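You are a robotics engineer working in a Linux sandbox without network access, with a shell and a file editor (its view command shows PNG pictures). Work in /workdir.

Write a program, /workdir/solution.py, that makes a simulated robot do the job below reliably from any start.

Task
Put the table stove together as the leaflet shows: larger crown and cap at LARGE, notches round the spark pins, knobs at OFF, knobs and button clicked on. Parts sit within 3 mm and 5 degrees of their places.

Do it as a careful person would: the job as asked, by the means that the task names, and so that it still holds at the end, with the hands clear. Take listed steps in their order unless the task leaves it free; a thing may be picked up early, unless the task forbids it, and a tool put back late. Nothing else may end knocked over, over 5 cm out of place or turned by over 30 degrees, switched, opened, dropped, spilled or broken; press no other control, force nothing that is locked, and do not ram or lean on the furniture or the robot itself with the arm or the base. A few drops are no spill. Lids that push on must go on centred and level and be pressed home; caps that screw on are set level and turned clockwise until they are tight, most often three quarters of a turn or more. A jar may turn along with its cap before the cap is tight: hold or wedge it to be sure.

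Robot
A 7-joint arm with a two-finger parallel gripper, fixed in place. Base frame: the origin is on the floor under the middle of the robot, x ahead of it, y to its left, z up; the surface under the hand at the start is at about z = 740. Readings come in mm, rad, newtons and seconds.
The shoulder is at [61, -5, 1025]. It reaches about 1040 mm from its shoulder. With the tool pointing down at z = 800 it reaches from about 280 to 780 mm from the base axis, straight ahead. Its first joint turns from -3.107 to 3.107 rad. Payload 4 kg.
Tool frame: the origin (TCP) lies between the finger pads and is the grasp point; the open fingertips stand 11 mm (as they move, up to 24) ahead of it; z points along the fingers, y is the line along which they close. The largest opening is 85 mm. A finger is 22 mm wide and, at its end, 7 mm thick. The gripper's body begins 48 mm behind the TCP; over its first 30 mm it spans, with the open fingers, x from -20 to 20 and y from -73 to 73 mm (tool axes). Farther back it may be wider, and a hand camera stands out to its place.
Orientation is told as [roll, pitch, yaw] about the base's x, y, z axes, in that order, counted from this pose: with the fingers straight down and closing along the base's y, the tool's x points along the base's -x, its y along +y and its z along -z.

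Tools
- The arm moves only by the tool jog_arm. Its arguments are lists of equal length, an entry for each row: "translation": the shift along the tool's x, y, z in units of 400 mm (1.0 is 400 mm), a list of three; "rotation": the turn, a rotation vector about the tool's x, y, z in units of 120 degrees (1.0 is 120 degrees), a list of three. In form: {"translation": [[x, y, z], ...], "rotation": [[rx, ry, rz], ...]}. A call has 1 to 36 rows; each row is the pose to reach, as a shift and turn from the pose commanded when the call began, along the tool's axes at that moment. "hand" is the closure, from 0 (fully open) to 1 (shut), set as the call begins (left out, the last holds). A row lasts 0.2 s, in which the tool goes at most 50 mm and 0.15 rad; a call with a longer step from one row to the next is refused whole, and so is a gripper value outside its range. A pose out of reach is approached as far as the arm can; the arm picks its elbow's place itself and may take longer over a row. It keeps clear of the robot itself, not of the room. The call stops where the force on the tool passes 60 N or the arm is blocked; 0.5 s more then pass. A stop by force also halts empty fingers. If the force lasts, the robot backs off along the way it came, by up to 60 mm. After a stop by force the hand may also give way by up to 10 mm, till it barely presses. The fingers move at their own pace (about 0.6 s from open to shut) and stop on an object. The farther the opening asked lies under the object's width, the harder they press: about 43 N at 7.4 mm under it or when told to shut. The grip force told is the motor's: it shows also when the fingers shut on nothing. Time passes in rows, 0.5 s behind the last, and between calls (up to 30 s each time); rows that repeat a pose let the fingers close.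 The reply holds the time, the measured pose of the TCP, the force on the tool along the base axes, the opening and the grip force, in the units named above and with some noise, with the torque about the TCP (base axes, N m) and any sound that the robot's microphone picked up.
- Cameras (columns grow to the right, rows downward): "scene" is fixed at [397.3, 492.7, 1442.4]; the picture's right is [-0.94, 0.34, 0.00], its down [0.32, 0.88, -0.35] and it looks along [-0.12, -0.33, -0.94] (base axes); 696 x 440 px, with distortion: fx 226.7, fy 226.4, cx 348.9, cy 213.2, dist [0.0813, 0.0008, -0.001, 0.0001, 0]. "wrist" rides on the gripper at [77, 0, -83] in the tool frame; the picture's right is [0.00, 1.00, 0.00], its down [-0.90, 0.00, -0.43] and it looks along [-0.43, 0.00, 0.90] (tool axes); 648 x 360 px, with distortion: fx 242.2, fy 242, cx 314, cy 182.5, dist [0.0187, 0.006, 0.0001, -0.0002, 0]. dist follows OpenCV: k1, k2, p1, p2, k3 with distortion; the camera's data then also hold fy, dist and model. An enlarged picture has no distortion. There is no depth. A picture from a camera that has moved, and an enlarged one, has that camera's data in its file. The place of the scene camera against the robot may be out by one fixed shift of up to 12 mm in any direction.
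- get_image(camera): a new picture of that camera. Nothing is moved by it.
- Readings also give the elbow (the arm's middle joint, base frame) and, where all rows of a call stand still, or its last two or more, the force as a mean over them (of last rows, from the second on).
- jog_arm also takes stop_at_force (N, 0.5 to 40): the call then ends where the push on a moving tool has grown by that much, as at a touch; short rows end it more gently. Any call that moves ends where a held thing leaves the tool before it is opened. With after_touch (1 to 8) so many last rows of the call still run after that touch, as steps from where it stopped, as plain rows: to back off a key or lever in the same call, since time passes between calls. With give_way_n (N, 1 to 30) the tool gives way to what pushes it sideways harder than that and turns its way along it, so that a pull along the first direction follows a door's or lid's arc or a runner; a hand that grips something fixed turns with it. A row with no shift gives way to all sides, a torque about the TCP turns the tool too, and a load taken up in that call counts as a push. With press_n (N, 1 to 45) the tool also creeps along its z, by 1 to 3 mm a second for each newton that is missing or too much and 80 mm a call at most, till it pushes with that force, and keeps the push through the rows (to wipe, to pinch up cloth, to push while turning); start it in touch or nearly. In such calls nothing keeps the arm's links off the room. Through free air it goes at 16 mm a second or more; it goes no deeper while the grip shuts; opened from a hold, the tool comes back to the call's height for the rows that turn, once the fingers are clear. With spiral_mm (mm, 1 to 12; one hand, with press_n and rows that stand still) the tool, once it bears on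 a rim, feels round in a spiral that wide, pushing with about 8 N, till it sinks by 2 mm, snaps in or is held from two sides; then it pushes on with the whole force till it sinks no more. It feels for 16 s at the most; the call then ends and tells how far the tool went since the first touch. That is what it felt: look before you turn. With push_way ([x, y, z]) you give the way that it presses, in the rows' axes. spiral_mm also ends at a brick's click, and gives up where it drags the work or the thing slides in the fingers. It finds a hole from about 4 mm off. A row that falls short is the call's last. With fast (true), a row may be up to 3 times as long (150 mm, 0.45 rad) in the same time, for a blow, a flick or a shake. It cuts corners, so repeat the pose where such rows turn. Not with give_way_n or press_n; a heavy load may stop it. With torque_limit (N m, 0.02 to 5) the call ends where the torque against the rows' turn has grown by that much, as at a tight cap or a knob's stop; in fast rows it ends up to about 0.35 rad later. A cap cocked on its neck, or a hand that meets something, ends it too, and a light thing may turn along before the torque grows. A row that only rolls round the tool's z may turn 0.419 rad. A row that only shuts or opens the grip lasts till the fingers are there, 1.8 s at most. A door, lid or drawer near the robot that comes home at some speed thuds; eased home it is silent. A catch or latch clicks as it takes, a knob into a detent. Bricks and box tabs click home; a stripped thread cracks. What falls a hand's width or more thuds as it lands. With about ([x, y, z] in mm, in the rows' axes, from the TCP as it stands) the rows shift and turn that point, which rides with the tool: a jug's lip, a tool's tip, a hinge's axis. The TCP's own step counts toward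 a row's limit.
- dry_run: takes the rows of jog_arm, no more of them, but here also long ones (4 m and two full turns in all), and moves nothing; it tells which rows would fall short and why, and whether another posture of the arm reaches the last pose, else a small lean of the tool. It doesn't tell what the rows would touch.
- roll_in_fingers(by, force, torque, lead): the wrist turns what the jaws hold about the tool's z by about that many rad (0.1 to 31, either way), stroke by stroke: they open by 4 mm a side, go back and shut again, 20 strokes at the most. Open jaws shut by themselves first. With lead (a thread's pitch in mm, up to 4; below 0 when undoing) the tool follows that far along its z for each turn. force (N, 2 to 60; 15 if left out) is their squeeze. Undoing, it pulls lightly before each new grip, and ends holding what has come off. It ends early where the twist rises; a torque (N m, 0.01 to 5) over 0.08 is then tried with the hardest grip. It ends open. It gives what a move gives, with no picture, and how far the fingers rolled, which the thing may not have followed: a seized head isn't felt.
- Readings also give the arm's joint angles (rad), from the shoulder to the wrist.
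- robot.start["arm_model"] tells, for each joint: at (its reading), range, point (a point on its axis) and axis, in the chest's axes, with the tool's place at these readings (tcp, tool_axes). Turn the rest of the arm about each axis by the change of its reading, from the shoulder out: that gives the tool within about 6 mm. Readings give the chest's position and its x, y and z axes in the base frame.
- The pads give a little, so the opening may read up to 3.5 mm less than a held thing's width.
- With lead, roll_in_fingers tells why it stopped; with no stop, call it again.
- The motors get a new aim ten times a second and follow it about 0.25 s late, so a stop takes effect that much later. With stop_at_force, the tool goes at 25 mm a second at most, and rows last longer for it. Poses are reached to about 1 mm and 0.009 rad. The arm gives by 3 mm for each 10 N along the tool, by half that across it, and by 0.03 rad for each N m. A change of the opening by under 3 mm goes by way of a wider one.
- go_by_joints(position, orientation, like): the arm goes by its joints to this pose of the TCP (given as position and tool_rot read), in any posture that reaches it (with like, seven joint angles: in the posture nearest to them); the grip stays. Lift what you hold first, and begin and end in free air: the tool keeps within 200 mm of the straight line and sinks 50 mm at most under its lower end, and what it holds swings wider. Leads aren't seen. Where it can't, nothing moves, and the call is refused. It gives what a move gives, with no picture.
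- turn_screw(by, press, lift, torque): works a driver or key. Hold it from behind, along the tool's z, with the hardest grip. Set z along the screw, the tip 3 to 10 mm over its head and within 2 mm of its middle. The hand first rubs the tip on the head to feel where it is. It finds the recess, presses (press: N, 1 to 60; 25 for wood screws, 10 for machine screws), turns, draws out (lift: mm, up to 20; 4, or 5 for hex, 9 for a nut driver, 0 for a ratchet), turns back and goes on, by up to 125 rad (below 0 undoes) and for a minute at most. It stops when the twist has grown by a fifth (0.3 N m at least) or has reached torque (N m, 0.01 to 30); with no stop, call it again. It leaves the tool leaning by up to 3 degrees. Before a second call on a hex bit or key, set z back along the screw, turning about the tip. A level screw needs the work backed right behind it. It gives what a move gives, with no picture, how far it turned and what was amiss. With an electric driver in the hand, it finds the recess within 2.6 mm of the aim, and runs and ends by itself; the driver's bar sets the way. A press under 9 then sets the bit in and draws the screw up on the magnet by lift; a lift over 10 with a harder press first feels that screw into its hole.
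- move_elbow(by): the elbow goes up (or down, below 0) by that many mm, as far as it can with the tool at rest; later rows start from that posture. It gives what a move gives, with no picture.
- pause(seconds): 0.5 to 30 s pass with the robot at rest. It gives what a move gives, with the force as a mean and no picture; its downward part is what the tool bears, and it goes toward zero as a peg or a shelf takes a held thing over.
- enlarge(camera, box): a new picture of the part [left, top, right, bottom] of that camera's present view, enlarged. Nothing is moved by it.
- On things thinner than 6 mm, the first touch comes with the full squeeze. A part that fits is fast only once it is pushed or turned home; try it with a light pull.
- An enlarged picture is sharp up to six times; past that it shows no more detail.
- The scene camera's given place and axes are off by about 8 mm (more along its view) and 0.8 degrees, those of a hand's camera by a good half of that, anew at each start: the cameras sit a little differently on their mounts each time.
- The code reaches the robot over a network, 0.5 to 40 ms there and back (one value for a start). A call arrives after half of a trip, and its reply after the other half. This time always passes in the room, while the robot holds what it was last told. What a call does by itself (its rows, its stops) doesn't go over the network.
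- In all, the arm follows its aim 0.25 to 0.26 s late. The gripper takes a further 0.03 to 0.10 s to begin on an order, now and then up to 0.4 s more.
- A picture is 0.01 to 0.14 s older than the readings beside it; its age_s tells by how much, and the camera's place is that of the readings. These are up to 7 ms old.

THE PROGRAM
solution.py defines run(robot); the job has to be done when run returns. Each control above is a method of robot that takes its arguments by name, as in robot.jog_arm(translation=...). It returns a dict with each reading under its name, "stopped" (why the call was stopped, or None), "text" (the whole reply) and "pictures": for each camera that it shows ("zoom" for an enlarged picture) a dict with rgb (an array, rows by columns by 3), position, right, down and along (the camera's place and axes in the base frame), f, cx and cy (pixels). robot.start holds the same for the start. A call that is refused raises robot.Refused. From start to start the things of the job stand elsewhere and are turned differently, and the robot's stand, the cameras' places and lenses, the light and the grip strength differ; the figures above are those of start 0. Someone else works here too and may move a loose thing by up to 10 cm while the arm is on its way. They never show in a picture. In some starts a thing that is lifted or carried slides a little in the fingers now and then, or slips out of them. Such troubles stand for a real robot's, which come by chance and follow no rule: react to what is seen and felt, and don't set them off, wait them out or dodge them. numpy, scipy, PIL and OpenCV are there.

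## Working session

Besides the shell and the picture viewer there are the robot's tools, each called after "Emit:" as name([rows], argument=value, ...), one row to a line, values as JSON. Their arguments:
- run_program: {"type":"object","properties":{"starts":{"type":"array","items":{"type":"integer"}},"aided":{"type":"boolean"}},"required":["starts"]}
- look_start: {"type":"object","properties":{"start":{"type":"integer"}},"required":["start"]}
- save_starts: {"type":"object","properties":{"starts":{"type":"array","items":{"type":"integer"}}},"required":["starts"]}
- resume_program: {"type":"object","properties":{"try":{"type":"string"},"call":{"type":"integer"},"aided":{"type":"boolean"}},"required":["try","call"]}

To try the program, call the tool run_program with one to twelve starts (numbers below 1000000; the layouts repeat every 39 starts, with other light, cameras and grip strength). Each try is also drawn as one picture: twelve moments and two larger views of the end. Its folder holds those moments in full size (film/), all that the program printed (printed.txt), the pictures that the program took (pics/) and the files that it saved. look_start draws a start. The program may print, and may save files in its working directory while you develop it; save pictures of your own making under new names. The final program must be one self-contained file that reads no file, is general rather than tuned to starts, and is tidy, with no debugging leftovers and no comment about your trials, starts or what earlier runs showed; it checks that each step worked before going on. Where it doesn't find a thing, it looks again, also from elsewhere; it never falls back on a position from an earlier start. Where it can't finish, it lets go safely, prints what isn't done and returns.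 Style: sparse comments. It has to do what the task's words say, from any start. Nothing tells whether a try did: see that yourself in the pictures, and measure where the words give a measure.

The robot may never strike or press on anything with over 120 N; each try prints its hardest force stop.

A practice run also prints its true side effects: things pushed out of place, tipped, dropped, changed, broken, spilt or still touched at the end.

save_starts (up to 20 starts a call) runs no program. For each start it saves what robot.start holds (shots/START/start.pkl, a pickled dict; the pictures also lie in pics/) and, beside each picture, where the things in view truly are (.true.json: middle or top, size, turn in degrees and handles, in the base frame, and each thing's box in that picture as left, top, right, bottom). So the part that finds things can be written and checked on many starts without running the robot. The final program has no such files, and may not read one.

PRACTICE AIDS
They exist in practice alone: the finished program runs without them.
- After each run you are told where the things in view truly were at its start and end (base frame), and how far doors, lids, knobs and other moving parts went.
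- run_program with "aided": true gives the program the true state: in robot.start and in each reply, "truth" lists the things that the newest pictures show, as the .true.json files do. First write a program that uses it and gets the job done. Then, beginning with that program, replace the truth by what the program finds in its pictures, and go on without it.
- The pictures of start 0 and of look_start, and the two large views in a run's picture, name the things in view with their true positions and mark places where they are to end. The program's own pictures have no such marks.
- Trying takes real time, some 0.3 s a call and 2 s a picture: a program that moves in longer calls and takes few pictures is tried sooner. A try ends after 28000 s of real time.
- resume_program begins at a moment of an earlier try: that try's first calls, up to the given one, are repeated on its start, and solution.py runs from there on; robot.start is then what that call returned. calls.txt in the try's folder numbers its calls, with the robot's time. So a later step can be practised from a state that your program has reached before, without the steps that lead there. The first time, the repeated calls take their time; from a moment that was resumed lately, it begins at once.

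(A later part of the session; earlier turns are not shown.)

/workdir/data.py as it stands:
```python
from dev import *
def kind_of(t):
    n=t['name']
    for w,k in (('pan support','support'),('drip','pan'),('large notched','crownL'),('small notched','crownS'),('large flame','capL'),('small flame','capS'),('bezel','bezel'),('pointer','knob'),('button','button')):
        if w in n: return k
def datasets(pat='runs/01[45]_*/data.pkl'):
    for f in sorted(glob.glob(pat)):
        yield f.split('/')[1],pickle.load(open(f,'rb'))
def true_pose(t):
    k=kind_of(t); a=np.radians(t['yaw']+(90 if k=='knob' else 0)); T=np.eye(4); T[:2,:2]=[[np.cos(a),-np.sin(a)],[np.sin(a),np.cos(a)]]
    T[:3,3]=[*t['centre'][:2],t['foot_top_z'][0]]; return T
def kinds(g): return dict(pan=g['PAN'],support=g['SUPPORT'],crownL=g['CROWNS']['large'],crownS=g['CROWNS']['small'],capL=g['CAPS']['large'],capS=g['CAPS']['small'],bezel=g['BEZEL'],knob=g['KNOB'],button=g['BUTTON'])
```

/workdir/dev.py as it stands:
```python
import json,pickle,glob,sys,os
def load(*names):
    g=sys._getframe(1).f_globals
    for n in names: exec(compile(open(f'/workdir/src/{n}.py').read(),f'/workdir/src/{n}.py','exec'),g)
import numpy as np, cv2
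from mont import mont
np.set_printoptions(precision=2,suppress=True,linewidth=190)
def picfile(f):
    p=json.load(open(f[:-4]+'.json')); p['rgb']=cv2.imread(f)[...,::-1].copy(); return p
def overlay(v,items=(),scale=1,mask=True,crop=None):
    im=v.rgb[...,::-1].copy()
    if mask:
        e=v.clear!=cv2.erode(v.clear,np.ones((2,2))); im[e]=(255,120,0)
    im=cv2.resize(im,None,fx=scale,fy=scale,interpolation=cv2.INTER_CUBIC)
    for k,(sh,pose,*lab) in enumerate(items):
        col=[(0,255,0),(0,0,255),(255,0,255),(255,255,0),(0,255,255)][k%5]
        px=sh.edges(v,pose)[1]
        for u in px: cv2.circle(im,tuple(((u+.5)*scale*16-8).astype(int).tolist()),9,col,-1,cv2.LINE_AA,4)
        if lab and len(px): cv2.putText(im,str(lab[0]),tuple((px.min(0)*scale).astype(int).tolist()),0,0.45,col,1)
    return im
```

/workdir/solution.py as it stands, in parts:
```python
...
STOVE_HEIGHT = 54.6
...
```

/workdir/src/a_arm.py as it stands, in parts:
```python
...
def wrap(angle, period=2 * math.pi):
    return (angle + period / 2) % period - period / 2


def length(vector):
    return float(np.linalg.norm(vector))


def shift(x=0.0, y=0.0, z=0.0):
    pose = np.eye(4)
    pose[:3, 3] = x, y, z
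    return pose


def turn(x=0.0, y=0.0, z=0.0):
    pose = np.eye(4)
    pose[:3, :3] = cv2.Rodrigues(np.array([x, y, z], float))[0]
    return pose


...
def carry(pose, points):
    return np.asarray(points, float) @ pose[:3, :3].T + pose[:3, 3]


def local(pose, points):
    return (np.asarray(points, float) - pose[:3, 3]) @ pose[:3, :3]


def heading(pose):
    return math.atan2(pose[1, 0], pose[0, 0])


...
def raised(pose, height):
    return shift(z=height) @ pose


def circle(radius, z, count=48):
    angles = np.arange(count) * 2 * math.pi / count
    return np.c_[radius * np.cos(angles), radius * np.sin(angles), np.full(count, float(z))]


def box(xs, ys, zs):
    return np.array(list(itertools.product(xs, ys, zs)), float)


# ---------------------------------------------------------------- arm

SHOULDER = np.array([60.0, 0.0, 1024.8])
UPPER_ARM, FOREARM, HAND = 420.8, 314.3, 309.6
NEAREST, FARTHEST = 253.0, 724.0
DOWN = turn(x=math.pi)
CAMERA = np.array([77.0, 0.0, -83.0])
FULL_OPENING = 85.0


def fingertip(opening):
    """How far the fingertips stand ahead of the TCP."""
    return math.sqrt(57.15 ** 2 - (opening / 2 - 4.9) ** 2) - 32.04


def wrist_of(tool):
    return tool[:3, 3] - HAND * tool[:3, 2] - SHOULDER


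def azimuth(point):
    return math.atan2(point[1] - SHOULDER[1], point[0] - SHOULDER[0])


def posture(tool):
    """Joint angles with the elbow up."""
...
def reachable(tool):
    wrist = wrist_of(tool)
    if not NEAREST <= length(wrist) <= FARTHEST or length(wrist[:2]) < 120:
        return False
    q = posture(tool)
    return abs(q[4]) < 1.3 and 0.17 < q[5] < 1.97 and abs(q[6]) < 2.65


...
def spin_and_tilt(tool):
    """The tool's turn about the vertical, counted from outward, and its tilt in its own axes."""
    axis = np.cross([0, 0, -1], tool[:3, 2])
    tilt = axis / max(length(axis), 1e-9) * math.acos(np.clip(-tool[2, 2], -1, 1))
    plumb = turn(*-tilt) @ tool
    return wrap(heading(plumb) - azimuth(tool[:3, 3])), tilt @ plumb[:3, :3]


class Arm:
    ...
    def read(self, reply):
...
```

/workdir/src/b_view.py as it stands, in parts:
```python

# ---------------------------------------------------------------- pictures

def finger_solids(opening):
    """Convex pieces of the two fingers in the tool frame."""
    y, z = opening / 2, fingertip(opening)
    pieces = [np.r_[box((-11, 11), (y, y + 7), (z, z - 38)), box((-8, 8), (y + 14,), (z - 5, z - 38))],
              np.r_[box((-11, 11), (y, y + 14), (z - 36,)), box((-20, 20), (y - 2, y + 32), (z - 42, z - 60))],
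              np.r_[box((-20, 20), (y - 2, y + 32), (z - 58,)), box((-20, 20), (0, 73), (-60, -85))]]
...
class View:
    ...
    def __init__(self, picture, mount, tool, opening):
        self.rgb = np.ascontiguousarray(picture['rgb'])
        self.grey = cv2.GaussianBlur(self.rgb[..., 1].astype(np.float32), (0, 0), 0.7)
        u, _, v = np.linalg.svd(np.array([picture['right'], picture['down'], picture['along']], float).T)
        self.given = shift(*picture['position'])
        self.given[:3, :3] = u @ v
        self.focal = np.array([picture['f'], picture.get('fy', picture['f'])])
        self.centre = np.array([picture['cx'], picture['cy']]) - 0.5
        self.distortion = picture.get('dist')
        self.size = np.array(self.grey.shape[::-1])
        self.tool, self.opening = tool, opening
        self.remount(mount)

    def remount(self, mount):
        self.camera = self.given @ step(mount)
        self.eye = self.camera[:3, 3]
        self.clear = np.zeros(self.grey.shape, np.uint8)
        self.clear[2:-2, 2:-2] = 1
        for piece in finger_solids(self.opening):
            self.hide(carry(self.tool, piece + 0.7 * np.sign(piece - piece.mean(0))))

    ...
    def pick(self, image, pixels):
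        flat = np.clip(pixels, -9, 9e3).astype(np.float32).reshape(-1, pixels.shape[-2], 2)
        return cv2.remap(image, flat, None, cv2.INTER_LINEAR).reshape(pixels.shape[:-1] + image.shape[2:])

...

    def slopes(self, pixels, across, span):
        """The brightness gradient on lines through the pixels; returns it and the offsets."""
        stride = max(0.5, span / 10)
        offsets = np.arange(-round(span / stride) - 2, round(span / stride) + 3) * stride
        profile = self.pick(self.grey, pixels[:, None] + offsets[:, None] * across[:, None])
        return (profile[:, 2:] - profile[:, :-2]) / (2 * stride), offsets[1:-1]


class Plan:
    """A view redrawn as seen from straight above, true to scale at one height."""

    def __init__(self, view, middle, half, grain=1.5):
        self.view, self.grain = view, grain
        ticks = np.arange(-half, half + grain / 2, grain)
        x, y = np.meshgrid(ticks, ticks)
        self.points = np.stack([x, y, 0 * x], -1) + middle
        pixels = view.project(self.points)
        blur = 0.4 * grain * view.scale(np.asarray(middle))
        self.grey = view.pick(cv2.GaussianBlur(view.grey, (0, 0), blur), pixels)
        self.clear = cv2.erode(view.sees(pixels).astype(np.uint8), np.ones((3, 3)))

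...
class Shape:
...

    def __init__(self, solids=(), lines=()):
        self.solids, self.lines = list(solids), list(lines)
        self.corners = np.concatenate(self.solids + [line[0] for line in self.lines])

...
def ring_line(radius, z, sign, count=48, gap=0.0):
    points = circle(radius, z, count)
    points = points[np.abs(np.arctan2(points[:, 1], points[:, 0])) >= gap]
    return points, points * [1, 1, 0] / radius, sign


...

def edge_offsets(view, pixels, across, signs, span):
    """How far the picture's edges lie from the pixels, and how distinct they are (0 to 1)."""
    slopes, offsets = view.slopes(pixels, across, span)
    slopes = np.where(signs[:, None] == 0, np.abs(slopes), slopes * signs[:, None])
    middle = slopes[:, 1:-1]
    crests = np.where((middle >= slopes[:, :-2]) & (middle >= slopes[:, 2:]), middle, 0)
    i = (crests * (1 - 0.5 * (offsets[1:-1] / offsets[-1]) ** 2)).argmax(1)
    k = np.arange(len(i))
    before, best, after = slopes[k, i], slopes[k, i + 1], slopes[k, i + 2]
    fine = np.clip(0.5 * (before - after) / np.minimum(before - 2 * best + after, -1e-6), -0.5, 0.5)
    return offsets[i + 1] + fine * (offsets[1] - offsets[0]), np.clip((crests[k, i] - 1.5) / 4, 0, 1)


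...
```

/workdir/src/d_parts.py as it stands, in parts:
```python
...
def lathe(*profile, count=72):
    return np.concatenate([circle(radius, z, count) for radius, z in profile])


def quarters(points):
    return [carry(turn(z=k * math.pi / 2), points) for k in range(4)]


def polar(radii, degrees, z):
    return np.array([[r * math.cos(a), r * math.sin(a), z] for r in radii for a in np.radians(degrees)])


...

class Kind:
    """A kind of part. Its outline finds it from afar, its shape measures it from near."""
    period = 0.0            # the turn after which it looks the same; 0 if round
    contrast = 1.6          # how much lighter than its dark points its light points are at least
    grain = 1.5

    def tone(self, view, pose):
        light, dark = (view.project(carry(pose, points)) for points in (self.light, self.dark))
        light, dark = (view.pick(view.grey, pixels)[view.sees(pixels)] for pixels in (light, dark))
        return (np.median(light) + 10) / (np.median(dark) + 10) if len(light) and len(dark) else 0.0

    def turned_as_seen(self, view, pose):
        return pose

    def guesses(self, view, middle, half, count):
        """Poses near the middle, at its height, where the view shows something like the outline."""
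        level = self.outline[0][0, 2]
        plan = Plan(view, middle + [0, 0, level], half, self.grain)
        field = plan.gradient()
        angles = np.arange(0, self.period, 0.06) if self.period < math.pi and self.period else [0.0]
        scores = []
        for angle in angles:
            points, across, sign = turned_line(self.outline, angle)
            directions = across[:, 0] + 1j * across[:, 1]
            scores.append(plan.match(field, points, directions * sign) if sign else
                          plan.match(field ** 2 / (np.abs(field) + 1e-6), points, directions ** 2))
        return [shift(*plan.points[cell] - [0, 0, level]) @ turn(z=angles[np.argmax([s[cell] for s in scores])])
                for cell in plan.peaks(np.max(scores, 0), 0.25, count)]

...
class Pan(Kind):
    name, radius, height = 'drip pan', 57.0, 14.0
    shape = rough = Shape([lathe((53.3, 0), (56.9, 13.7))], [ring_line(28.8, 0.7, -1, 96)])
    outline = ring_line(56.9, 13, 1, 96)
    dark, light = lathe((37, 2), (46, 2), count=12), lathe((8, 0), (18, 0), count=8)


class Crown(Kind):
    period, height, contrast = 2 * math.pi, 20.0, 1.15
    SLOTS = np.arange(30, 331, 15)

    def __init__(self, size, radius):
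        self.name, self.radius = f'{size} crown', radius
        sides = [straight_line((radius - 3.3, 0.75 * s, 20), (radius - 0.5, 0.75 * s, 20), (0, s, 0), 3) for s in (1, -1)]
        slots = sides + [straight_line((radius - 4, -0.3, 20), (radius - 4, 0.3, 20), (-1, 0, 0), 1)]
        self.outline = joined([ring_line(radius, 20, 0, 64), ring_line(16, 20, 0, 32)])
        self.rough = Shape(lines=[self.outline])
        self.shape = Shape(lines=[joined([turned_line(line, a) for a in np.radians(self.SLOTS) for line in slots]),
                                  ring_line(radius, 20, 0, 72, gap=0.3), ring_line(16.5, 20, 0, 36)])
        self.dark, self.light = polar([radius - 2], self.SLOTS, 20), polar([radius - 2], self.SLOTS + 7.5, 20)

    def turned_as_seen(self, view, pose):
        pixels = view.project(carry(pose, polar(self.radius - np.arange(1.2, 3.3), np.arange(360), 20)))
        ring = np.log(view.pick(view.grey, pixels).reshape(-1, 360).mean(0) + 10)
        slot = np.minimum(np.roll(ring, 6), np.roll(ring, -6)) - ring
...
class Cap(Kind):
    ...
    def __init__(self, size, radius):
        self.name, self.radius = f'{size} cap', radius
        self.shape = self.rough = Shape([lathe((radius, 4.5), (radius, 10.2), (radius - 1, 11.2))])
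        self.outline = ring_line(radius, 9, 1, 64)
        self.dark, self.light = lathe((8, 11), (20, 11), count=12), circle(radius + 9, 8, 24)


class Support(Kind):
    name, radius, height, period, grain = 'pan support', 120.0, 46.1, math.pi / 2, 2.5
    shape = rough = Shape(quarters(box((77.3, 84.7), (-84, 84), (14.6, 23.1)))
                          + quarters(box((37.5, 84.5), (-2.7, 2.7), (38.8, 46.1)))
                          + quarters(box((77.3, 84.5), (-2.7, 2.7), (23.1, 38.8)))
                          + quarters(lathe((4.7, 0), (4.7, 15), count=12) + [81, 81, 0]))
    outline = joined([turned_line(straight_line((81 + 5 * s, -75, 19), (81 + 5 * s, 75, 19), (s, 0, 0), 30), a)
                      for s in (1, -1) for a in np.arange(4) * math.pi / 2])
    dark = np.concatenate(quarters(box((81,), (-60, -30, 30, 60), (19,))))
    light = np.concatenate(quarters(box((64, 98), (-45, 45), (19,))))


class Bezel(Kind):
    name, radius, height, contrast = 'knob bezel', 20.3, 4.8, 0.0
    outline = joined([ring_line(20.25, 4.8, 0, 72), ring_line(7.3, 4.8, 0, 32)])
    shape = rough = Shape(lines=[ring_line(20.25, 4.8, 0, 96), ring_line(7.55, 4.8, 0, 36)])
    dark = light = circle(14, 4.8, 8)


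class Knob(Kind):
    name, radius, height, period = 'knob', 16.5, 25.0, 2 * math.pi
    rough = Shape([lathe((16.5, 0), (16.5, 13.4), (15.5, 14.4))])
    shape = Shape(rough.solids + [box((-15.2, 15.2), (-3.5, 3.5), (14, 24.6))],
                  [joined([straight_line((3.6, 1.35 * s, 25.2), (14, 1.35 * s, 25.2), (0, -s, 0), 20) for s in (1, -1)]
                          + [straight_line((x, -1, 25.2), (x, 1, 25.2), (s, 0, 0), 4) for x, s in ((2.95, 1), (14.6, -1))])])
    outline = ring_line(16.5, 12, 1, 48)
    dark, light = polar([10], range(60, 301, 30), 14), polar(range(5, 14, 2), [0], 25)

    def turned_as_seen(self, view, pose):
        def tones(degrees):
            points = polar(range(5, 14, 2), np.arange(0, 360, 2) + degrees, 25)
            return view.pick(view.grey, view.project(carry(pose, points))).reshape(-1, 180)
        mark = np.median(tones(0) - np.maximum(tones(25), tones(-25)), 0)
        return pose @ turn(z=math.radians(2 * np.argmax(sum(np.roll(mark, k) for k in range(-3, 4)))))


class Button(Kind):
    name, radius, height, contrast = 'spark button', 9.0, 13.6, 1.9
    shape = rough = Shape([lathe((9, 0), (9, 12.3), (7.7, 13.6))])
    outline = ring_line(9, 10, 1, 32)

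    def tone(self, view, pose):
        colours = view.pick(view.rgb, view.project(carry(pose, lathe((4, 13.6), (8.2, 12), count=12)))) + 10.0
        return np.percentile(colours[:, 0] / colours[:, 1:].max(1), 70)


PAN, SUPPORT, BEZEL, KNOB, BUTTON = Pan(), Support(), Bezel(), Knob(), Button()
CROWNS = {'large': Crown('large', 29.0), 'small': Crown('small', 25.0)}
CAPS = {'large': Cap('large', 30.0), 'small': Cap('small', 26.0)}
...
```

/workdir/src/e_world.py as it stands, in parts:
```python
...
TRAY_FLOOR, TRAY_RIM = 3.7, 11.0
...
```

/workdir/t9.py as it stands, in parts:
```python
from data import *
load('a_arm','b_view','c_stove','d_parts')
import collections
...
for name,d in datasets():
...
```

View /workdir/v/m1.png

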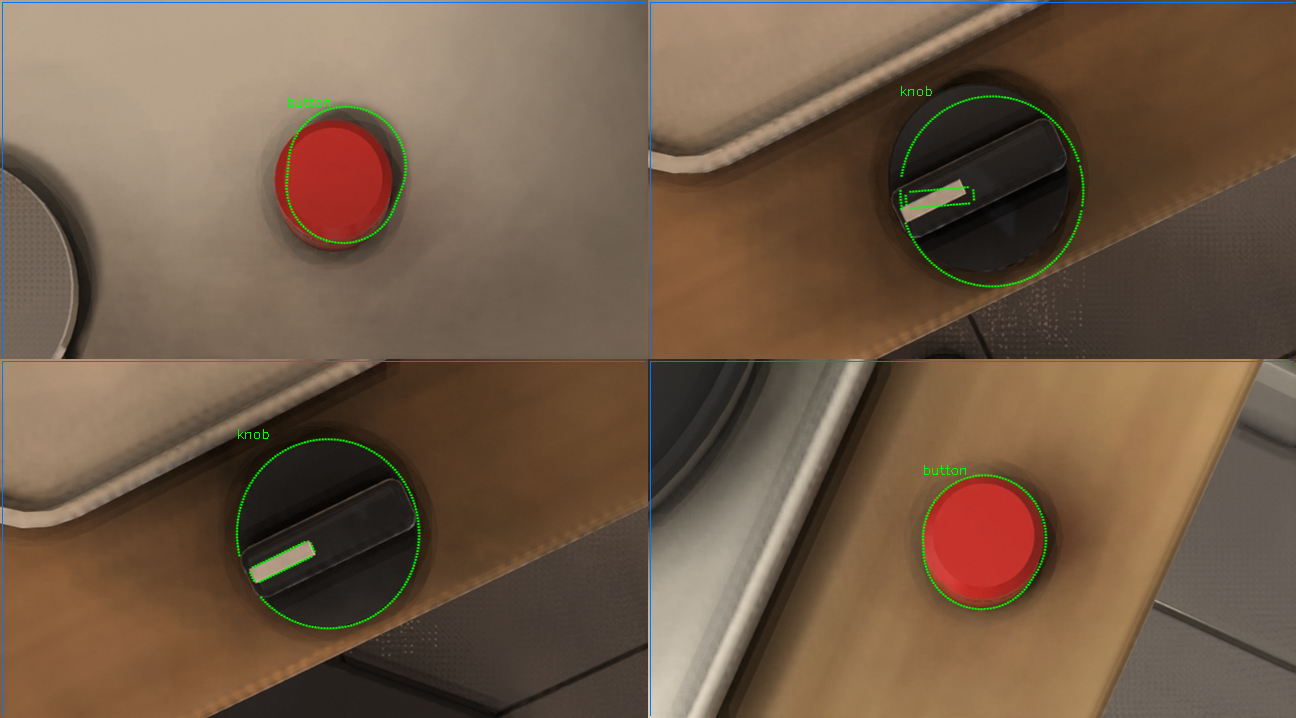

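```bash
cd /workdir; python3 - <<'E'
p='src/b_view.py'; s=open(p).read()
s=s.replace('''# ---------------------------------------------------------------- pictures

''','''# ---------------------------------------------------------------- pictures

# Weights of red, green and blue, and an offset, that make a thing of this colour stand out dark.
GREY, BLACK, RED = (0, 1, 0, 0), (1.4, 0, -0.4, 0), (-1, 1, 0, 140)


''')
s=s.replace('''        self.grey = cv2.GaussianBlur(self.rgb[..., 1].astype(np.float32), (0, 0), 0.7)
''','''        self.images = {}
        self.grey = self.image(GREY)
''')
s=s.replace('''    def remount(self, mount):''','''    def image(self, colour):
        if colour not in self.images:
            mixed = np.maximum(self.rgb @ np.float32(colour[:3]) + colour[3], 0)
            self.images[colour] = cv2.GaussianBlur(mixed, (0, 0), 0.7)
        return self.images[colour]

    def remount(self, mount):''')
s=s.replace("def slopes(self, pixels, across, span):","def slopes(self, colour, pixels, across, span):")
s=s.replace("profile = self.pick(self.grey, pixels[:, None]","profile = self.pick(self.image(colour), pixels[:, None]")
s=s.replace("def __init__(self, view, middle, half, grain=1.5):","def __init__(self, view, middle, half, grain=1.5, colour=GREY):")
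s=s.replace("cv2.GaussianBlur(view.grey, (0, 0), blur)","cv2.GaussianBlur(view.image(colour), (0, 0), blur)")
s=s.replace('''    def __init__(self, solids=(), lines=()):
        self.solids, self.lines = list(solids), list(lines)''','''    def __init__(self, solids=(), lines=(), colour=GREY):
        self.solids, self.lines, self.colour = list(solids), list(lines), colour''')
s=s.replace("def edge_offsets(view, pixels, across, signs, span):","def edge_offsets(view, colour, pixels, across, signs, span):")
s=s.replace("view.slopes(pixels, across, span)","view.slopes(colour, pixels, across, span)")
s=s.replace("edge_offsets(view, pixels, across, signs, span)\n                nudges","edge_offsets(view, shape.colour, pixels, across, signs, span)\n                nudges")
open(p,'w').write(s)
p='src/d_parts.py'; s=open(p).read()
s=s.replace("Plan(view, middle + [0, 0, level], half, self.grain)","Plan(view, middle + [0, 0, level], half, self.grain, self.shape.colour)")
s=s.replace("[ring_line(28.8, 0.7, -1, 96)])","[ring_line(28.8, 0.7, -1, 96)], BLACK)")
s=s.replace("(radius - 1, 11.2))])","(radius - 1, 11.2))], colour=BLACK)")
s=s.replace("count=12) + [81, 81, 0]))","count=12) + [81, 81, 0]), colour=BLACK)")
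s=s.replace("(15.5, 14.4))])","(15.5, 14.4))], colour=BLACK)")
s=s.replace("((2.95, 1), (14.6, -1))])])","((2.95, 1), (14.6, -1))])], BLACK)")
s=s.replace("(7.7, 13.6))])","(7.7, 13.6))], colour=RED)")
open(p,'w').write(s)
E
python3 t9.py; (python3 t6.py 0 > v/a.txt & python3 t6.py 1 > v/b.txt; wait); cat v/a.txt v/b.txt
```

```text
014_start22 knob top 0.6184631765144577 740.0 739.7598292764251
pan [0.82, 0.84, 0.85, 0.85, 0.85, 0.86, 0.89, 0.92]
support [0.88, 0.91, 0.92, 0.93, 0.96, 0.96, 0.96, 0.97]
crownL [0.94, 0.95, 0.95, 0.96, 0.96, 0.96, 0.96, 0.97]
crownS [0.93, 0.94, 0.95, 0.96, 0.96, 0.96, 0.96, 0.96]
capL [0.88, 0.89, 0.92, 0.92, 0.95, 0.97, 0.97, 0.99]
capS [0.83, 0.85, 0.87, 0.88, 0.9, 0.94, 0.95, 0.96]
bezel [0.75, 0.76, 0.76, 0.77, 0.78, 0.78, 0.79, 0.79]
knob [0.62, 0.71, 0.79, 0.81, 0.81, 0.86, 0.86, 0.9]
button [0.83, 0.95, 0.97, 0.98, 0.98, 0.98, 0.99, 1.0]
014_start1 crownS [307. 187. -45.] [0.0]
pan [0.91, 0.91, 0.94, 0.98, 0.99, 0.99, 1.0, 1.0, 1.0, 1.0] 
   false 0 []
support [0.96, 0.97, 0.98, 0.98, 0.99, 0.99, 1.0, 1.0, 1.0, 1.0] 
   false 2 [(0.53, [-450.0, 48.0]), (0.4, [521.0, 68.0])]
crownL [0.89, 0.92, 0.93, 0.93, 0.96] 
   false 0 []
crownS [0.0, 0.84, 0.93, 0.94, 0.95] 
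   false 0 []
capL [0.97, 1.0, 1.0, 1.0, 1.0] 
   false 10 [(0.71, 'capS'), (0.67, 'capS'), (0.63, 'capS'), (0.55, 'capS'), (0.52, 'capS'), (0.5, 'capS'), (0.49, 'capS')]
capS [0.81, 1.0, 1.0, 1.0, 1.0] 
   false 12 [(0.53, 'bezel'), (0.51, 'bezel'), (0.51, 'knob'), (0.5, 'knob'), (0.5, 'bezel'), (0.49, 'capL'), (0.48, 'bezel')]
bezel [0.74, 0.74, 0.77, 0.82, 0.82, 0.86, 0.89, 0.91, 0.92, 0.95] 
   false 37 [(0.64, 'knob'), (0.58, [135.0, 297.0]), (0.58, 'knob'), (0.54, [134.0, 54.0]), (0.54, 'crownS'), (0.53, 'knob'), (0.51, 'knob')]
knob [0.94, 0.94, 0.96, 0.97, 0.97, 0.99, 0.99, 1.0, 1.0, 1.0] 
   false 7 [(0.66, [147.0, 284.0]), (0.58, [-369.0, 13.0]), (0.49, [-303.0, 157.0]), (0.48, 'knob'), (0.47, [195.0, 303.0]), (0.44, [-455.0, -7.0]), (0.42, 'knob')]
button [1.0, 1.0, 1.0, 1.0, 1.0] 
   false 0 []
0.9871703815460205
015_start24 crownS [280. 107. -41.] [0.0]
pan [0.92, 0.94, 0.95, 0.98, 0.98, 0.99, 1.0, 1.0, 1.0, 1.0] 
   false 0 []
support [0.97, 0.99, 0.99, 0.99, 0.99, 1.0, 1.0, 1.0, 1.0, 1.0] 
   false 1 [(0.49, [447.0, 102.0])]
crownL [0.94, 0.95, 0.95, 0.96, 0.96] 
   false 0 []
crownS [0.0, 0.93, 0.94, 0.95, 0.96] 
   false 0 []
capL [0.9, 0.93, 1.0, 1.0, 1.0] 
   false 15 [(0.74, 'capS'), (0.66, 'capS'), (0.65, 'capS'), (0.64, 'capS'), (0.63, 'capS'), (0.59, 'capS'), (0.59, 'capS')]
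capS [0.8, 0.9, 1.0, 1.0, 1.0] 
   false 10 [(0.62, 'knob'), (0.55, 'capL'), (0.54, [-332.0, 166.0]), (0.5, 'knob'), (0.47, 'knob'), (0.47, 'knob'), (0.46, 'knob')]
bezel [0.77, 0.82, 0.87, 0.88, 0.9, 0.9, 0.92, 0.92, 0.97, 0.98] 
   false 42 [(0.8, 'bezel'), (0.73, 'bezel'), (0.63, 'knob'), (0.59, 'knob'), (0.58, 'crownS'), (0.57, 'knob'), (0.56, 'knob')]
knob [0.91, 0.92, 0.94, 0.97, 0.97, 0.99, 1.0, 1.0, 1.0, 1.0] 
   false 8 [(0.71, [370.0, 195.0]), (0.56, [-435.0, 145.0]), (0.51, [293.0, -227.0]), (0.46, [-375.0, -0.0]), (0.46, 'knob'), (0.44, 'button'), (0.41, [380.0, 23.0])]
button [0.71, 1.0, 1.0, 1.0, 1.0] 
   false 0 []
1.051645040512085
```

View /workdir/v/m1.png

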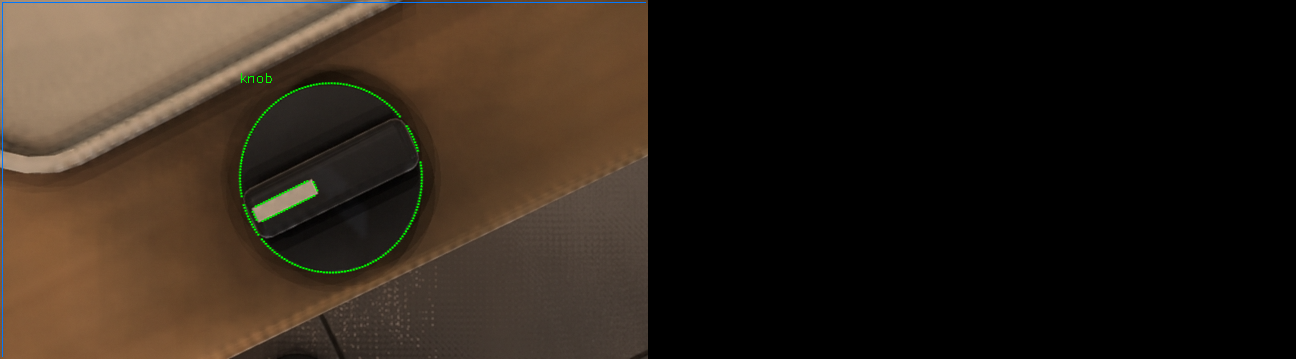

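```bash
cd /workdir; python3 - <<'E'
p='src/a_arm.py'; s=open(p).read()
s=s.replace('''def box(xs, ys, zs):
    return np.array(list(itertools.product(xs, ys, zs)), float)
''','''def box(xs, ys, zs):
    return np.array(list(itertools.product(xs, ys, zs)), float)


class Block:
    """An upright obstacle with rounded corners, hollow if it has a wall."""

    def __init__(self, pose, half, top, rounding=None, wall=None):
        self.pose, self.half, self.top, self.wall = pose, np.broadcast_to(half, 2), top, wall
        self.rounding = min(self.half) if rounding is None else rounding

    def gap(self, points):
        """How far the points are from it. Heights are known better, and so count more."""
        points = local(self.pose, points)
        x, y = (np.abs(points[..., k]) - self.half[k] + self.rounding for k in (0, 1))
        side = np.hypot(np.maximum(x, 0), np.maximum(y, 0)) + np.minimum(np.maximum(x, y), 0) - self.rounding
        if self.wall:
            side = np.maximum(side, -side - self.wall)
        return np.maximum(side, 2.5 * (points[..., 2] - self.top))
''')
s=s.replace('''def wrist_of(tool):''','''def hand_points(width, opening):
    """Points on the hand's surface in the tool frame, open around a thing of that width."""
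    y, z = opening / 2, fingertip(width)
    side = np.r_[box(np.linspace(-11, 11, 5), (y, y + 3.5, y + 7), (z,)),
                 box((-11, 11), (y, y + 7), z - np.array([5, 10, 17, 25, 38])),
                 box((-8, -4, 0, 4, 8), (y + 14,), (z - 5,)), box((-8, 8), (y + 10,), (z - 3,)),
                 box((-8, 8), (y + 14,), (z - 20, z - 38)),
                 box((-20, 0, 20), (y, y + 16, y + 32), (z - 42,)), box((-20, 20), (0, 37, 73), (-60,)),
                 box((60, 100), (0, 20), (-65, -115)), box((-65,), (0, 20), (-85, -130)), box((80,), (25,), (-160,))]
    return np.concatenate([side, side * [1, -1, 1]] + [circle(48, z, 8) for z in (-75, -150, -230, -310)])


def wrist_of(tool):''')
open(p,'w').write(s)

p='src/d_parts.py'; s=open(p).read()
s=s.replace('''class Kind:
    """A kind of part. Its outline finds it from afar, its shape measures it from near."""
    period = 0.0            # the turn after which it looks the same; 0 if round
    contrast = 1.6          # how much lighter than its dark points its light points are at least
    grain = 1.5
''','''class Hold:
    """A way to grip a part: the tool in the part's frame, with the fingertips' middle at a point."""

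    def __init__(self, width, point, facing=0.0, tilt=0.0, roll=0.0, cost=0.0):
        self.width, self.cost = width, cost + 12 * abs(tilt)
        self.tool = shift(*point) @ turn(z=facing) @ DOWN @ turn(y=tilt) @ turn(x=roll) @ shift(z=-fingertip(width))


def holds_across(width, low, facings, tilts, lowest=1.5, cost=0.0):
    """Holds through a part's axis, with the tips that low and their corners no lower than lowest."""
    return [Hold(width, (0, 0, max(low, lowest + 11 * abs(math.sin(tilt)))), facing, tilt, cost=cost)
            for facing in facings for tilt in tilts]


ALL_ROUND = np.radians(np.arange(0, 360, 10))
TILTS = (0.0, 0.15, -0.15, 0.3, -0.3, 0.45, -0.45, 0.6, -0.6, 0.75)


class Kind:
    """A kind of part. Its outline finds it from afar, its shape measures it from near."""
    period = 0.0            # the turn after which it looks the same; 0 if round
    contrast = 1.6          # how much lighter than its dark points its light points are at least
    grain = 1.5
    clicks = False

    def turns(self):
        return np.arange(0, 6.28, self.period) if self.period else ALL_ROUND

    def blocks(self, pose):
        return [Block(pose, self.radius, self.height)]
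''')
s=s.replace('''    dark, light = lathe((37, 2), (46, 2), count=12), lathe((8, 0), (18, 0), count=8)
''','''    dark, light = lathe((37, 2), (46, 2), count=12), lathe((8, 0), (18, 0), count=8)
    holds = [Hold(5, (0, 52.6 * side, 4.5 + 8 * abs(tilt)), 0, tilt, 0.19 * side)
             for side in (1, -1) for tilt in TILTS[:7]]

    def blocks(self, pose):
        return [Block(pose, 57, 13.7, wall=6), Block(pose, 54, 2)]
''')
s=s.replace('''self.SLOTS + 7.5, 20)
''','''self.SLOTS + 7.5, 20)
        facings = [facing for facing in ALL_ROUND if abs(math.cos(facing)) > 0.6]
        self.holds = (holds_across(2 * radius - 1.5, 9.5, facings, TILTS, 3)
                      + holds_across(2 * radius - 1.5, 13.5, facings, TILTS[:3], 12, cost=6))
''')
s=s.replace('''circle(radius + 9, 8, 24)
''','''circle(radius + 9, 8, 24)
        self.holds = holds_across(2 * radius - 0.6, 4.5, [0], TILTS[:7], 2.5)
''')
s=s.replace('''    light = np.concatenate(quarters(box((64, 98), (-45, 45), (19,))))
''','''    light = np.concatenate(quarters(box((64, 98), (-45, 45), (19,))))
    holds = [Hold(48, (0, 61 * side, 38.5 + 4 * abs(tilt)), 0, tilt) for side in (1, -1) for tilt in TILTS[:9]]

    def blocks(self, pose):
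        return [Block(pose, 85.5, 23.1, 4, 8.5)] + [Block(pose @ turn(z=angle) @ shift(61), (23.5, 3), 46.1)
                                                    for angle in self.turns()]
''')
s=s.replace('''    dark = light = circle(14, 4.8, 8)
''','''    dark = light = circle(14, 4.8, 8)
    holds = holds_across(40.5, 1.0, [0], TILTS[:3], 0.8)
''')
s=s.replace("name, radius, height, period = 'knob', 16.5, 25.0, 2 * math.pi","name, radius, height, period, clicks = 'knob', 16.5, 25.0, 2 * math.pi, True")
s=s.replace('''polar(range(5, 14, 2), [0], 25)
''','''polar(range(5, 14, 2), [0], 25)
    holds = (holds_across(8.5, 15.5, [0, math.pi], TILTS[:5], 15.3)
             + holds_across(32.2, 5, ALL_ROUND, TILTS[:5], 3, cost=15))
''')
s=s.replace("name, radius, height, contrast = 'spark button', 9.0, 13.6, 1.9","name, radius, height, contrast, clicks = 'spark button', 9.0, 13.6, 1.9, True")
s=s.replace('''    outline = ring_line(9, 10, 1, 32)
''','''    outline = ring_line(9, 10, 1, 32)
    holds = holds_across(18, 3, [0], TILTS[:5])
''')
open(p,'w').write(s)
E
cat >> src/e_world.py <<'E'


class Part:
    """A part at a pose: one that was seen there, or the seat where one belongs."""

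    def __init__(self, kind, pose, score=0.0):
        self.kind, self.pose, self.score = kind, pose, score

    @property
    def place(self):
        return self.pose[:3, 3]

    def apart(self, pose):
        return length((self.pose - pose)[:2, 3])

    def corners(self):
        return carry(self.pose, self.kind.shape.corners)


def seats_on(stove, side):
    """The seats in the leaflet's order; side is that of the large burner."""
    pairs = (('large', side), ('small', -side))

    def at(x, y, z, facing=0.0):
        return stove @ shift(x, y, z) @ turn(z=facing)

    seats = [Part(PAN, at(x * BURNER_X, BURNER_Y, 0)) for _, x in pairs]
    seats += [Part(CROWNS[size], at(x * BURNER_X, BURNER_Y, 8.3, -math.pi / 2)) for size, x in pairs]
    seats += [Part(CAPS[size], at(x * BURNER_X, BURNER_Y, 24)) for size, x in pairs]
    seats += [Part(SUPPORT, at(x * BURNER_X, BURNER_Y, 0)) for _, x in pairs]
    seats += [Part(BEZEL, at(x * BURNER_X, CONTROL_Y, 0)) for _, x in pairs]
    seats += [Part(KNOB, at(x * BURNER_X, CONTROL_Y, 5, math.pi / 2)) for _, x in pairs]
    return seats + [Part(BUTTON, at(0, CONTROL_Y, 3))]


class Move:
    """How a part is taken: the hold, the opening around it, and the tool where it lies and where it goes."""

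    def __init__(self, cost, hold, opening, source, target):
        self.cost, self.hold, self.opening, self.source, self.target = cost, hold, opening, source, target


class World:
    """What is known to stand where, and how the hand gets on among it."""

    def __init__(self, stove, side):
        self.stove, self.table = stove, raised(stove, -STOVE_HEIGHT)
        self.seats = seats_on(stove, side)
        self.trays, self.leaflet = [], self.table @ shift(0, 320)
        self.loose, self.filled = [], []

    def blocks(self, without=None):
        stove = self.stove
        blocks = [Block(self.table, 2000, 0, 0), Block(stove @ shift(0, -10), (221, 131), 0, 2),
                  Block(stove @ shift(145, 120), (8, 22), -10), Block(shift(*SHOULDER), 70, 100)]
        blocks += [Block(stove @ shift(x, CONTROL_Y), 4, 16.5) for x in (-BURNER_X, 0, BURNER_X)]
        for x in (-BURNER_X, BURNER_X):
            burner = stove @ shift(x, BURNER_Y)
            blocks += [Block(burner, 28, 4), Block(burner, 19, 16), Block(burner @ shift(0, -24), 2.5, 26)]
        for tray in self.trays:
            blocks += [Block(tray, (151, 176), TRAY_RIM, 16, 7), Block(tray, (150, 175), TRAY_FLOOR, 16)]
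        blocks += [Block(self.leaflet @ shift(0, y / 2), (216, 102 - y / 2), min(2 * y + 34, 270), 0)
                   for y in range(0, 134, 17)]
        return blocks + [block for part in self.loose + self.filled if part is not without
                         for block in part.kind.blocks(part.pose)]

    def gaps(self, tools, points, without=None):
        """For each pose, the gaps between its points and each obstacle nearby."""
        tools = np.asarray(tools)
        points = points @ tools[:, :3, :3].transpose(0, 2, 1) + tools[:, None, :3, 3]
        middle = tools[:, :3, 3].mean(0)
        reach = np.linalg.norm(points[..., :2] - middle[:2], axis=2).max() + 30
        return np.array([block.gap(points).min(1) for block in self.blocks(without)
                         if block.gap(middle * [1, 1, 0]) < reach]).T

    def best_tool(self, pose, turns, hold, opening, without=None):
        """The cost and the pose of the tool that best holds a part there, turned by one of the turns."""
        tools = [pose @ turn(z=angle) @ hold.tool for angle in turns]
        tools = [tool for tool in tools if tool[2, 2] < -0.5 and reachable(tool) and reachable(raised(tool, 50))]
        if not tools:
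            return math.inf, None
        gaps = self.gaps(tools, hand_points(hold.width, opening), without)
        costs = np.where(gaps < 0.5, math.inf, np.maximum(0, 10 - gaps) ** 2 / 4).sum(1)
        costs += [abs(posture(tool)[6]) + 12 * (1 + tool[2, 2]) for tool in tools]
        return costs.min(), tools[costs.argmin()]

    def plan(self, part, goal, turns):
        """The best move of the part to the goal, turned there by one of the turns, or None."""
        best = Move(math.inf, None, None, None, None)
        for hold in sorted(part.kind.holds, key=lambda hold: hold.cost):
            for spare, extra in ((12, 0), (7, 6)):
                if hold.cost + extra < best.cost:
                    opening = hold.width + spare
                    here, source = self.best_tool(part.pose, part.kind.turns(), hold, opening, part)
                    if hold.cost + extra + here < best.cost:
                        there, target = self.best_tool(goal, turns, hold, opening, part)
                        if hold.cost + extra + here + there < best.cost:
                            best = Move(hold.cost + extra + here + there, hold, opening, source, target)
        return best if best.hold else None

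    def free_spot(self, part):
        """A level place on a tray, well within reach, with the most room around it."""
        spots = [tray @ shift(x, y, TRAY_FLOOR) for tray in self.trays
                 for x in range(-120, 121, 15) for y in range(-150, 151, 15)]
        spots = [spot for spot in spots if 330 < length((spot[:3, 3] - SHOULDER)[:2]) < 640]
        if not spots:
            return None
        places = np.array([spot[:3, 3] for spot in spots])
        room = np.min([block.gap(places + [0, 0, -1]) for block in self.blocks(part)
                       if block.pose[2, 3] + block.top > places[0, 2] + 1], 0)
        return spots[room.argmax()] if room.max() > 0.75 * part.kind.radius + 10 else None
E
cat > t10.py <<'E'
from data import *
load('a_arm','b_view','c_stove','d_parts','e_world')
import time
K=kinds(globals())
def layout(s):
    th={}
    for c in ('scene','wrist'):
        for t in json.load(open(f'shots/{s}/pics/000_{c}.true.json'))['things']: th[(t['name'],tuple(t['centre']))]=t
    th=[t for t in th.values() if 'size' in t]
    def P(t,z): return shift(*t['centre'][:2],z)@turn(z=math.radians(t['yaw']))
    st=[t for t in th if t['name']=='table stove'][0]
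    w=World(P(st,794.6),-1)
    w.trays=[P(t,740) for t in th if 'tray' in t['name']]
    l=[t for t in th if 'leaflet' in t['name']]
    if l: w.leaflet=P(l[0],740)
    for t in th:
        if kind_of(t):
            T=true_pose(t); T[2,3]=t['foot_top_z'][1]-K[kind_of(t)].height if t['tilt'] else (743.7 if T[2,3]==744 else T[2,3])
            w.loose.append(Part(K[kind_of(t)],T))
    return w
if __name__=='__main__':
  for s in range(int(sys.argv[1]),39,2):
    w=layout(s); out=[]; t0=time.time()
    for seat in w.seats:
        c=[p for p in w.loose if p.kind is seat.kind]
        if not c: out.append('MISSING'); continue
        p=min(c,key=lambda p:p.apart(seat.pose))
        m=w.plan(p,seat.pose,seat.kind.turns()); txt=''
        if m is None or m.cost>90:
            spot=w.free_spot(p); m1=w.plan(p,spot,ALL_ROUND) if spot is not None else None
            txt=f'{m.cost:.0f}' if m else ''
            if m1 is None: txt+='NONE'
            else:
                txt+=f'R{m1.cost:.0f}/{spin_and_tilt(m1.source)[1][1]:.1f}>'; p.pose=m1.target@np.linalg.inv(m1.hold.tool); m=w.plan(p,seat.pose,seat.kind.turns())
        if m:
            t=spin_and_tilt(m.source)[1][1]
            txt+=f'{m.cost:.0f}'+(f'/{t:.1f}' if abs(t)>0.05 else '')+('n' if m.opening-m.hold.width<10 else '')+('b' if m.hold.width==32.2 else '')
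        out.append(txt); w.loose.remove(p); w.filled.append(seat)
    print(s,' '.join(o.ljust(8) for o in out),f'{time.time()-t0:.0f}s')
E
(python3 t10.py 0 > v/a.txt & python3 t10.py 1 > v/b.txt; wait); cat v/a.txt v/b.txt | sort -n
```

```text
0 21n      27n      5/-0.2   0        3        3        2        1        14       15       2        5/-0.2   2        1s
1 21n      27n      0        3        3        4        2        2        14       15       2        3        17       1s
2 21n      27n      1        6/-0.2   3        3        2        1        14       15       2        2        2        1s
3 27n      21n      3/0.2    3        12       3        2        2        14       14       2        1        0        1s
4 21n      21n      1        3        3        4        2        1        14       14       1        2        0        1s
5 21n      21n      4/0.2    3/-0.2   3        4        2        1        14       14       1        18b      0        1s
6 21n      21n      11/-0.5  16/0.3   3        3        17/0.3   1        14       14       3        1        0        1s
7 21n      27n      1        1        3        3        2        1        14       15       3        3        32/-0.3  1s
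8 21n      27n      24/-0.6n 10       3        3        2        1        14       18/-0.2  3        2        12/-0.2  2s
9 21n      27n      6/-0.2   5/0.2    3        3        18/0.3   2        14       15       2        1        2        1s
10 21n      27n      3        3        3        3        2        1        14       15       3        1        2        1s
11 27n      21n      2        2        3        3        1        2        15       14       2        2        0        1s
12 21n      27n      3        7        3        3        2        1        14       15       3        21/-0.2b 2        2s
13 21n      21n      2        0        3        3        18/0.3   2        14       14       2        1        0        1s
14 21n      21n      3        2        3        3        1        2        14       14       1        2        0        1s
15 21n      27n      NONE     5/0.2    3        3        8/0.2    1        14       15       3        7/-0.3   2        2s
16 21n      21n      1        2        3        3        2        2        14       14       2        1        0        1s
17 21n      27n      1        2        3        3        2        1        14       14       5/-0.2   3        2        1s
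18 21n      27n      1        5/-0.2   3        4        2        1        14       15       2        1        2        1s
19 27n      21n      2        2        3        3        1        2        15       14       1        5/-0.2   0        1s
20 21n      27n      8/-0.3   7/-0.3   3        3        1        2        14       14       1        2        2        1s
21 21n      27n      8/0.3    11       3        4        2        1        14       15       2        2        2        2s
22 24/0.2n  27n      R10/0.5>2 6        3        3        31/0.5   1        14       15       1        2        2        2s
23 21n      27n      1        7/-0.2   3        3        2        1        14       15       2        2        2        1s
24 22n      21n      6/0.3    2        3        4        31/0.5   1        14       15       3        0        0        1s
25 21n      27n      3        8        3        3        2        2        14       14       1        2        32/-0.3  2s
26 27n      21n      11/-0.5  NONE     3        3        8/0.2    1        15       14       1        1        0        2s
27 21n      27n      8/-0.3   2        3        3        18/0.3   1        14       15       2        2        2        1s
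28 21n      27n      6/-0.2   1        3        4        2        1        14       15       1        2        2        1s
29 27n      21n      2        1        3        3        2        1        14       14       2        2        0        1s
30 21n      21n      2        1        3        3        2        2        14       14       5/-0.2   3        0        1s
31 21n      21n      2        5/-0.2   3        3        18/0.3   2        14       14       1        1        0        1s
32 21n      27n      5/0.2    5/-0.2   3        3        18/0.3   1        14       15       3        52/-0.3nb 2        2s
33 21n      21n      3/0.2    1        3        3        8/0.2    1        14       14       18b      18b      0        2s
34 21n      27n      9/0.2    7/0.2    3        3        1        2        14       14       1        2        3        2s
35 21n      21n      6/-0.2   3        3        3        18/0.3   1        14       14       2        1        2        1s
36 22n      21n      7/0.3    37/-0.6  3        3        31/0.5   1        14       14       2        2        0        1s
37 21n      27n      1        0        3        3        2        2        14       14       17/-0.2n 0        2        1s
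38 21n      21n      1        2        3        3        1        2        14       14       22/-0.2  2        0        1s
```

```bash
cd /workdir; sed -i 's/52.6 \* side, 4.5 + 8/52.9 * side, 6 + 6/' src/d_parts.py; cat > t11.py <<'E'
from t10 import *
for s,kn in ((15,'crownL'),(26,'crownS'),(36,'crownS'),(8,'crownL'),(32,'knob'),(7,'button'),(25,'button'),(38,'knob')):
    w=layout(s)
    for p in [p for p in w.loose if p.kind is K[kn]]:
        print(s,kn,'stove',local(w.stove,p.place),'r',length((p.place-SHOULDER)[:2]).__round__(),'leaf',local(w.leaflet,p.place),'tray',[local(t,p.place) for t in w.trays if abs(local(t,p.place)).max()<300], 'notch-az',round(math.degrees(wrap(heading(p.pose)-azimuth(p.place)))))
        print('     near',[(q.kind.name,round(min(b.gap(p.place*[1,1,0]) for b in q.kind.blocks(q.pose)))) for q in w.loose if q is not p and p.apart(q.pose)<q.kind.radius+70])
    print('  spot',w.free_spot(p) is not None)
E
python3 t11.py
```

```text
15 crownL stove [-245.37  262.34  -54.6 ] r 777 leaf [-245.37  -57.66    0.  ] tray [] notch-az 163
     near []
  spot True
26 crownS stove [263.04 230.52 -54.6 ] r 773 leaf [263.04 -89.48   0.  ] tray [] notch-az -47
     near []
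  spot True
36 crownS stove [241.83 244.66 -54.6 ] r 744 leaf [241.83 -75.34   0.  ] tray [] notch-az -161
     near []
  spot False
8 crownL stove [-286.25  298.05  -54.6 ] r 701 leaf [-286.25  -21.95    0.  ] tray [] notch-az 9
     near []
  spot True
32 knob stove [-133.  -187.   -54.6] r 409 leaf [-133. -507.    0.] tray [] notch-az 8
     near []
32 knob stove [ 265.  -140.   -50.9] r 384 leaf [ 265.  -460.     3.7] tray [array([-130. , -145. ,    3.7])] notch-az -169
     near [('knob bezel', 68), ('spark button', 68)]
  spot True
7 button stove [ 342.96 -177.01  -50.9 ] r 395 leaf [ 369.49 -437.37    3.7 ] tray [array([ -54. , -161. ,    3.7])] notch-az 94
     near [('drip pan', 70)]
  spot True
25 button stove [ 381.25 -143.78  -50.9 ] r 445 leaf [ 353.51 -459.13    3.7 ] tray [array([ -15. , -159. ,    3.7])] notch-az 87
     near [('drip pan', 48), ('knob', 51)]
  spot True
38 knob stove [-112.  -176.   -54.6] r 225 leaf [-112. -496.    0.] tray [] notch-az 59
     near []
38 knob stove [ 286.  -106.   -50.9] r 416 leaf [ 286.  -426.     3.7] tray [] notch-az 78
     near [('knob bezel', 48), ('spark button', 41)]
  spot False
```

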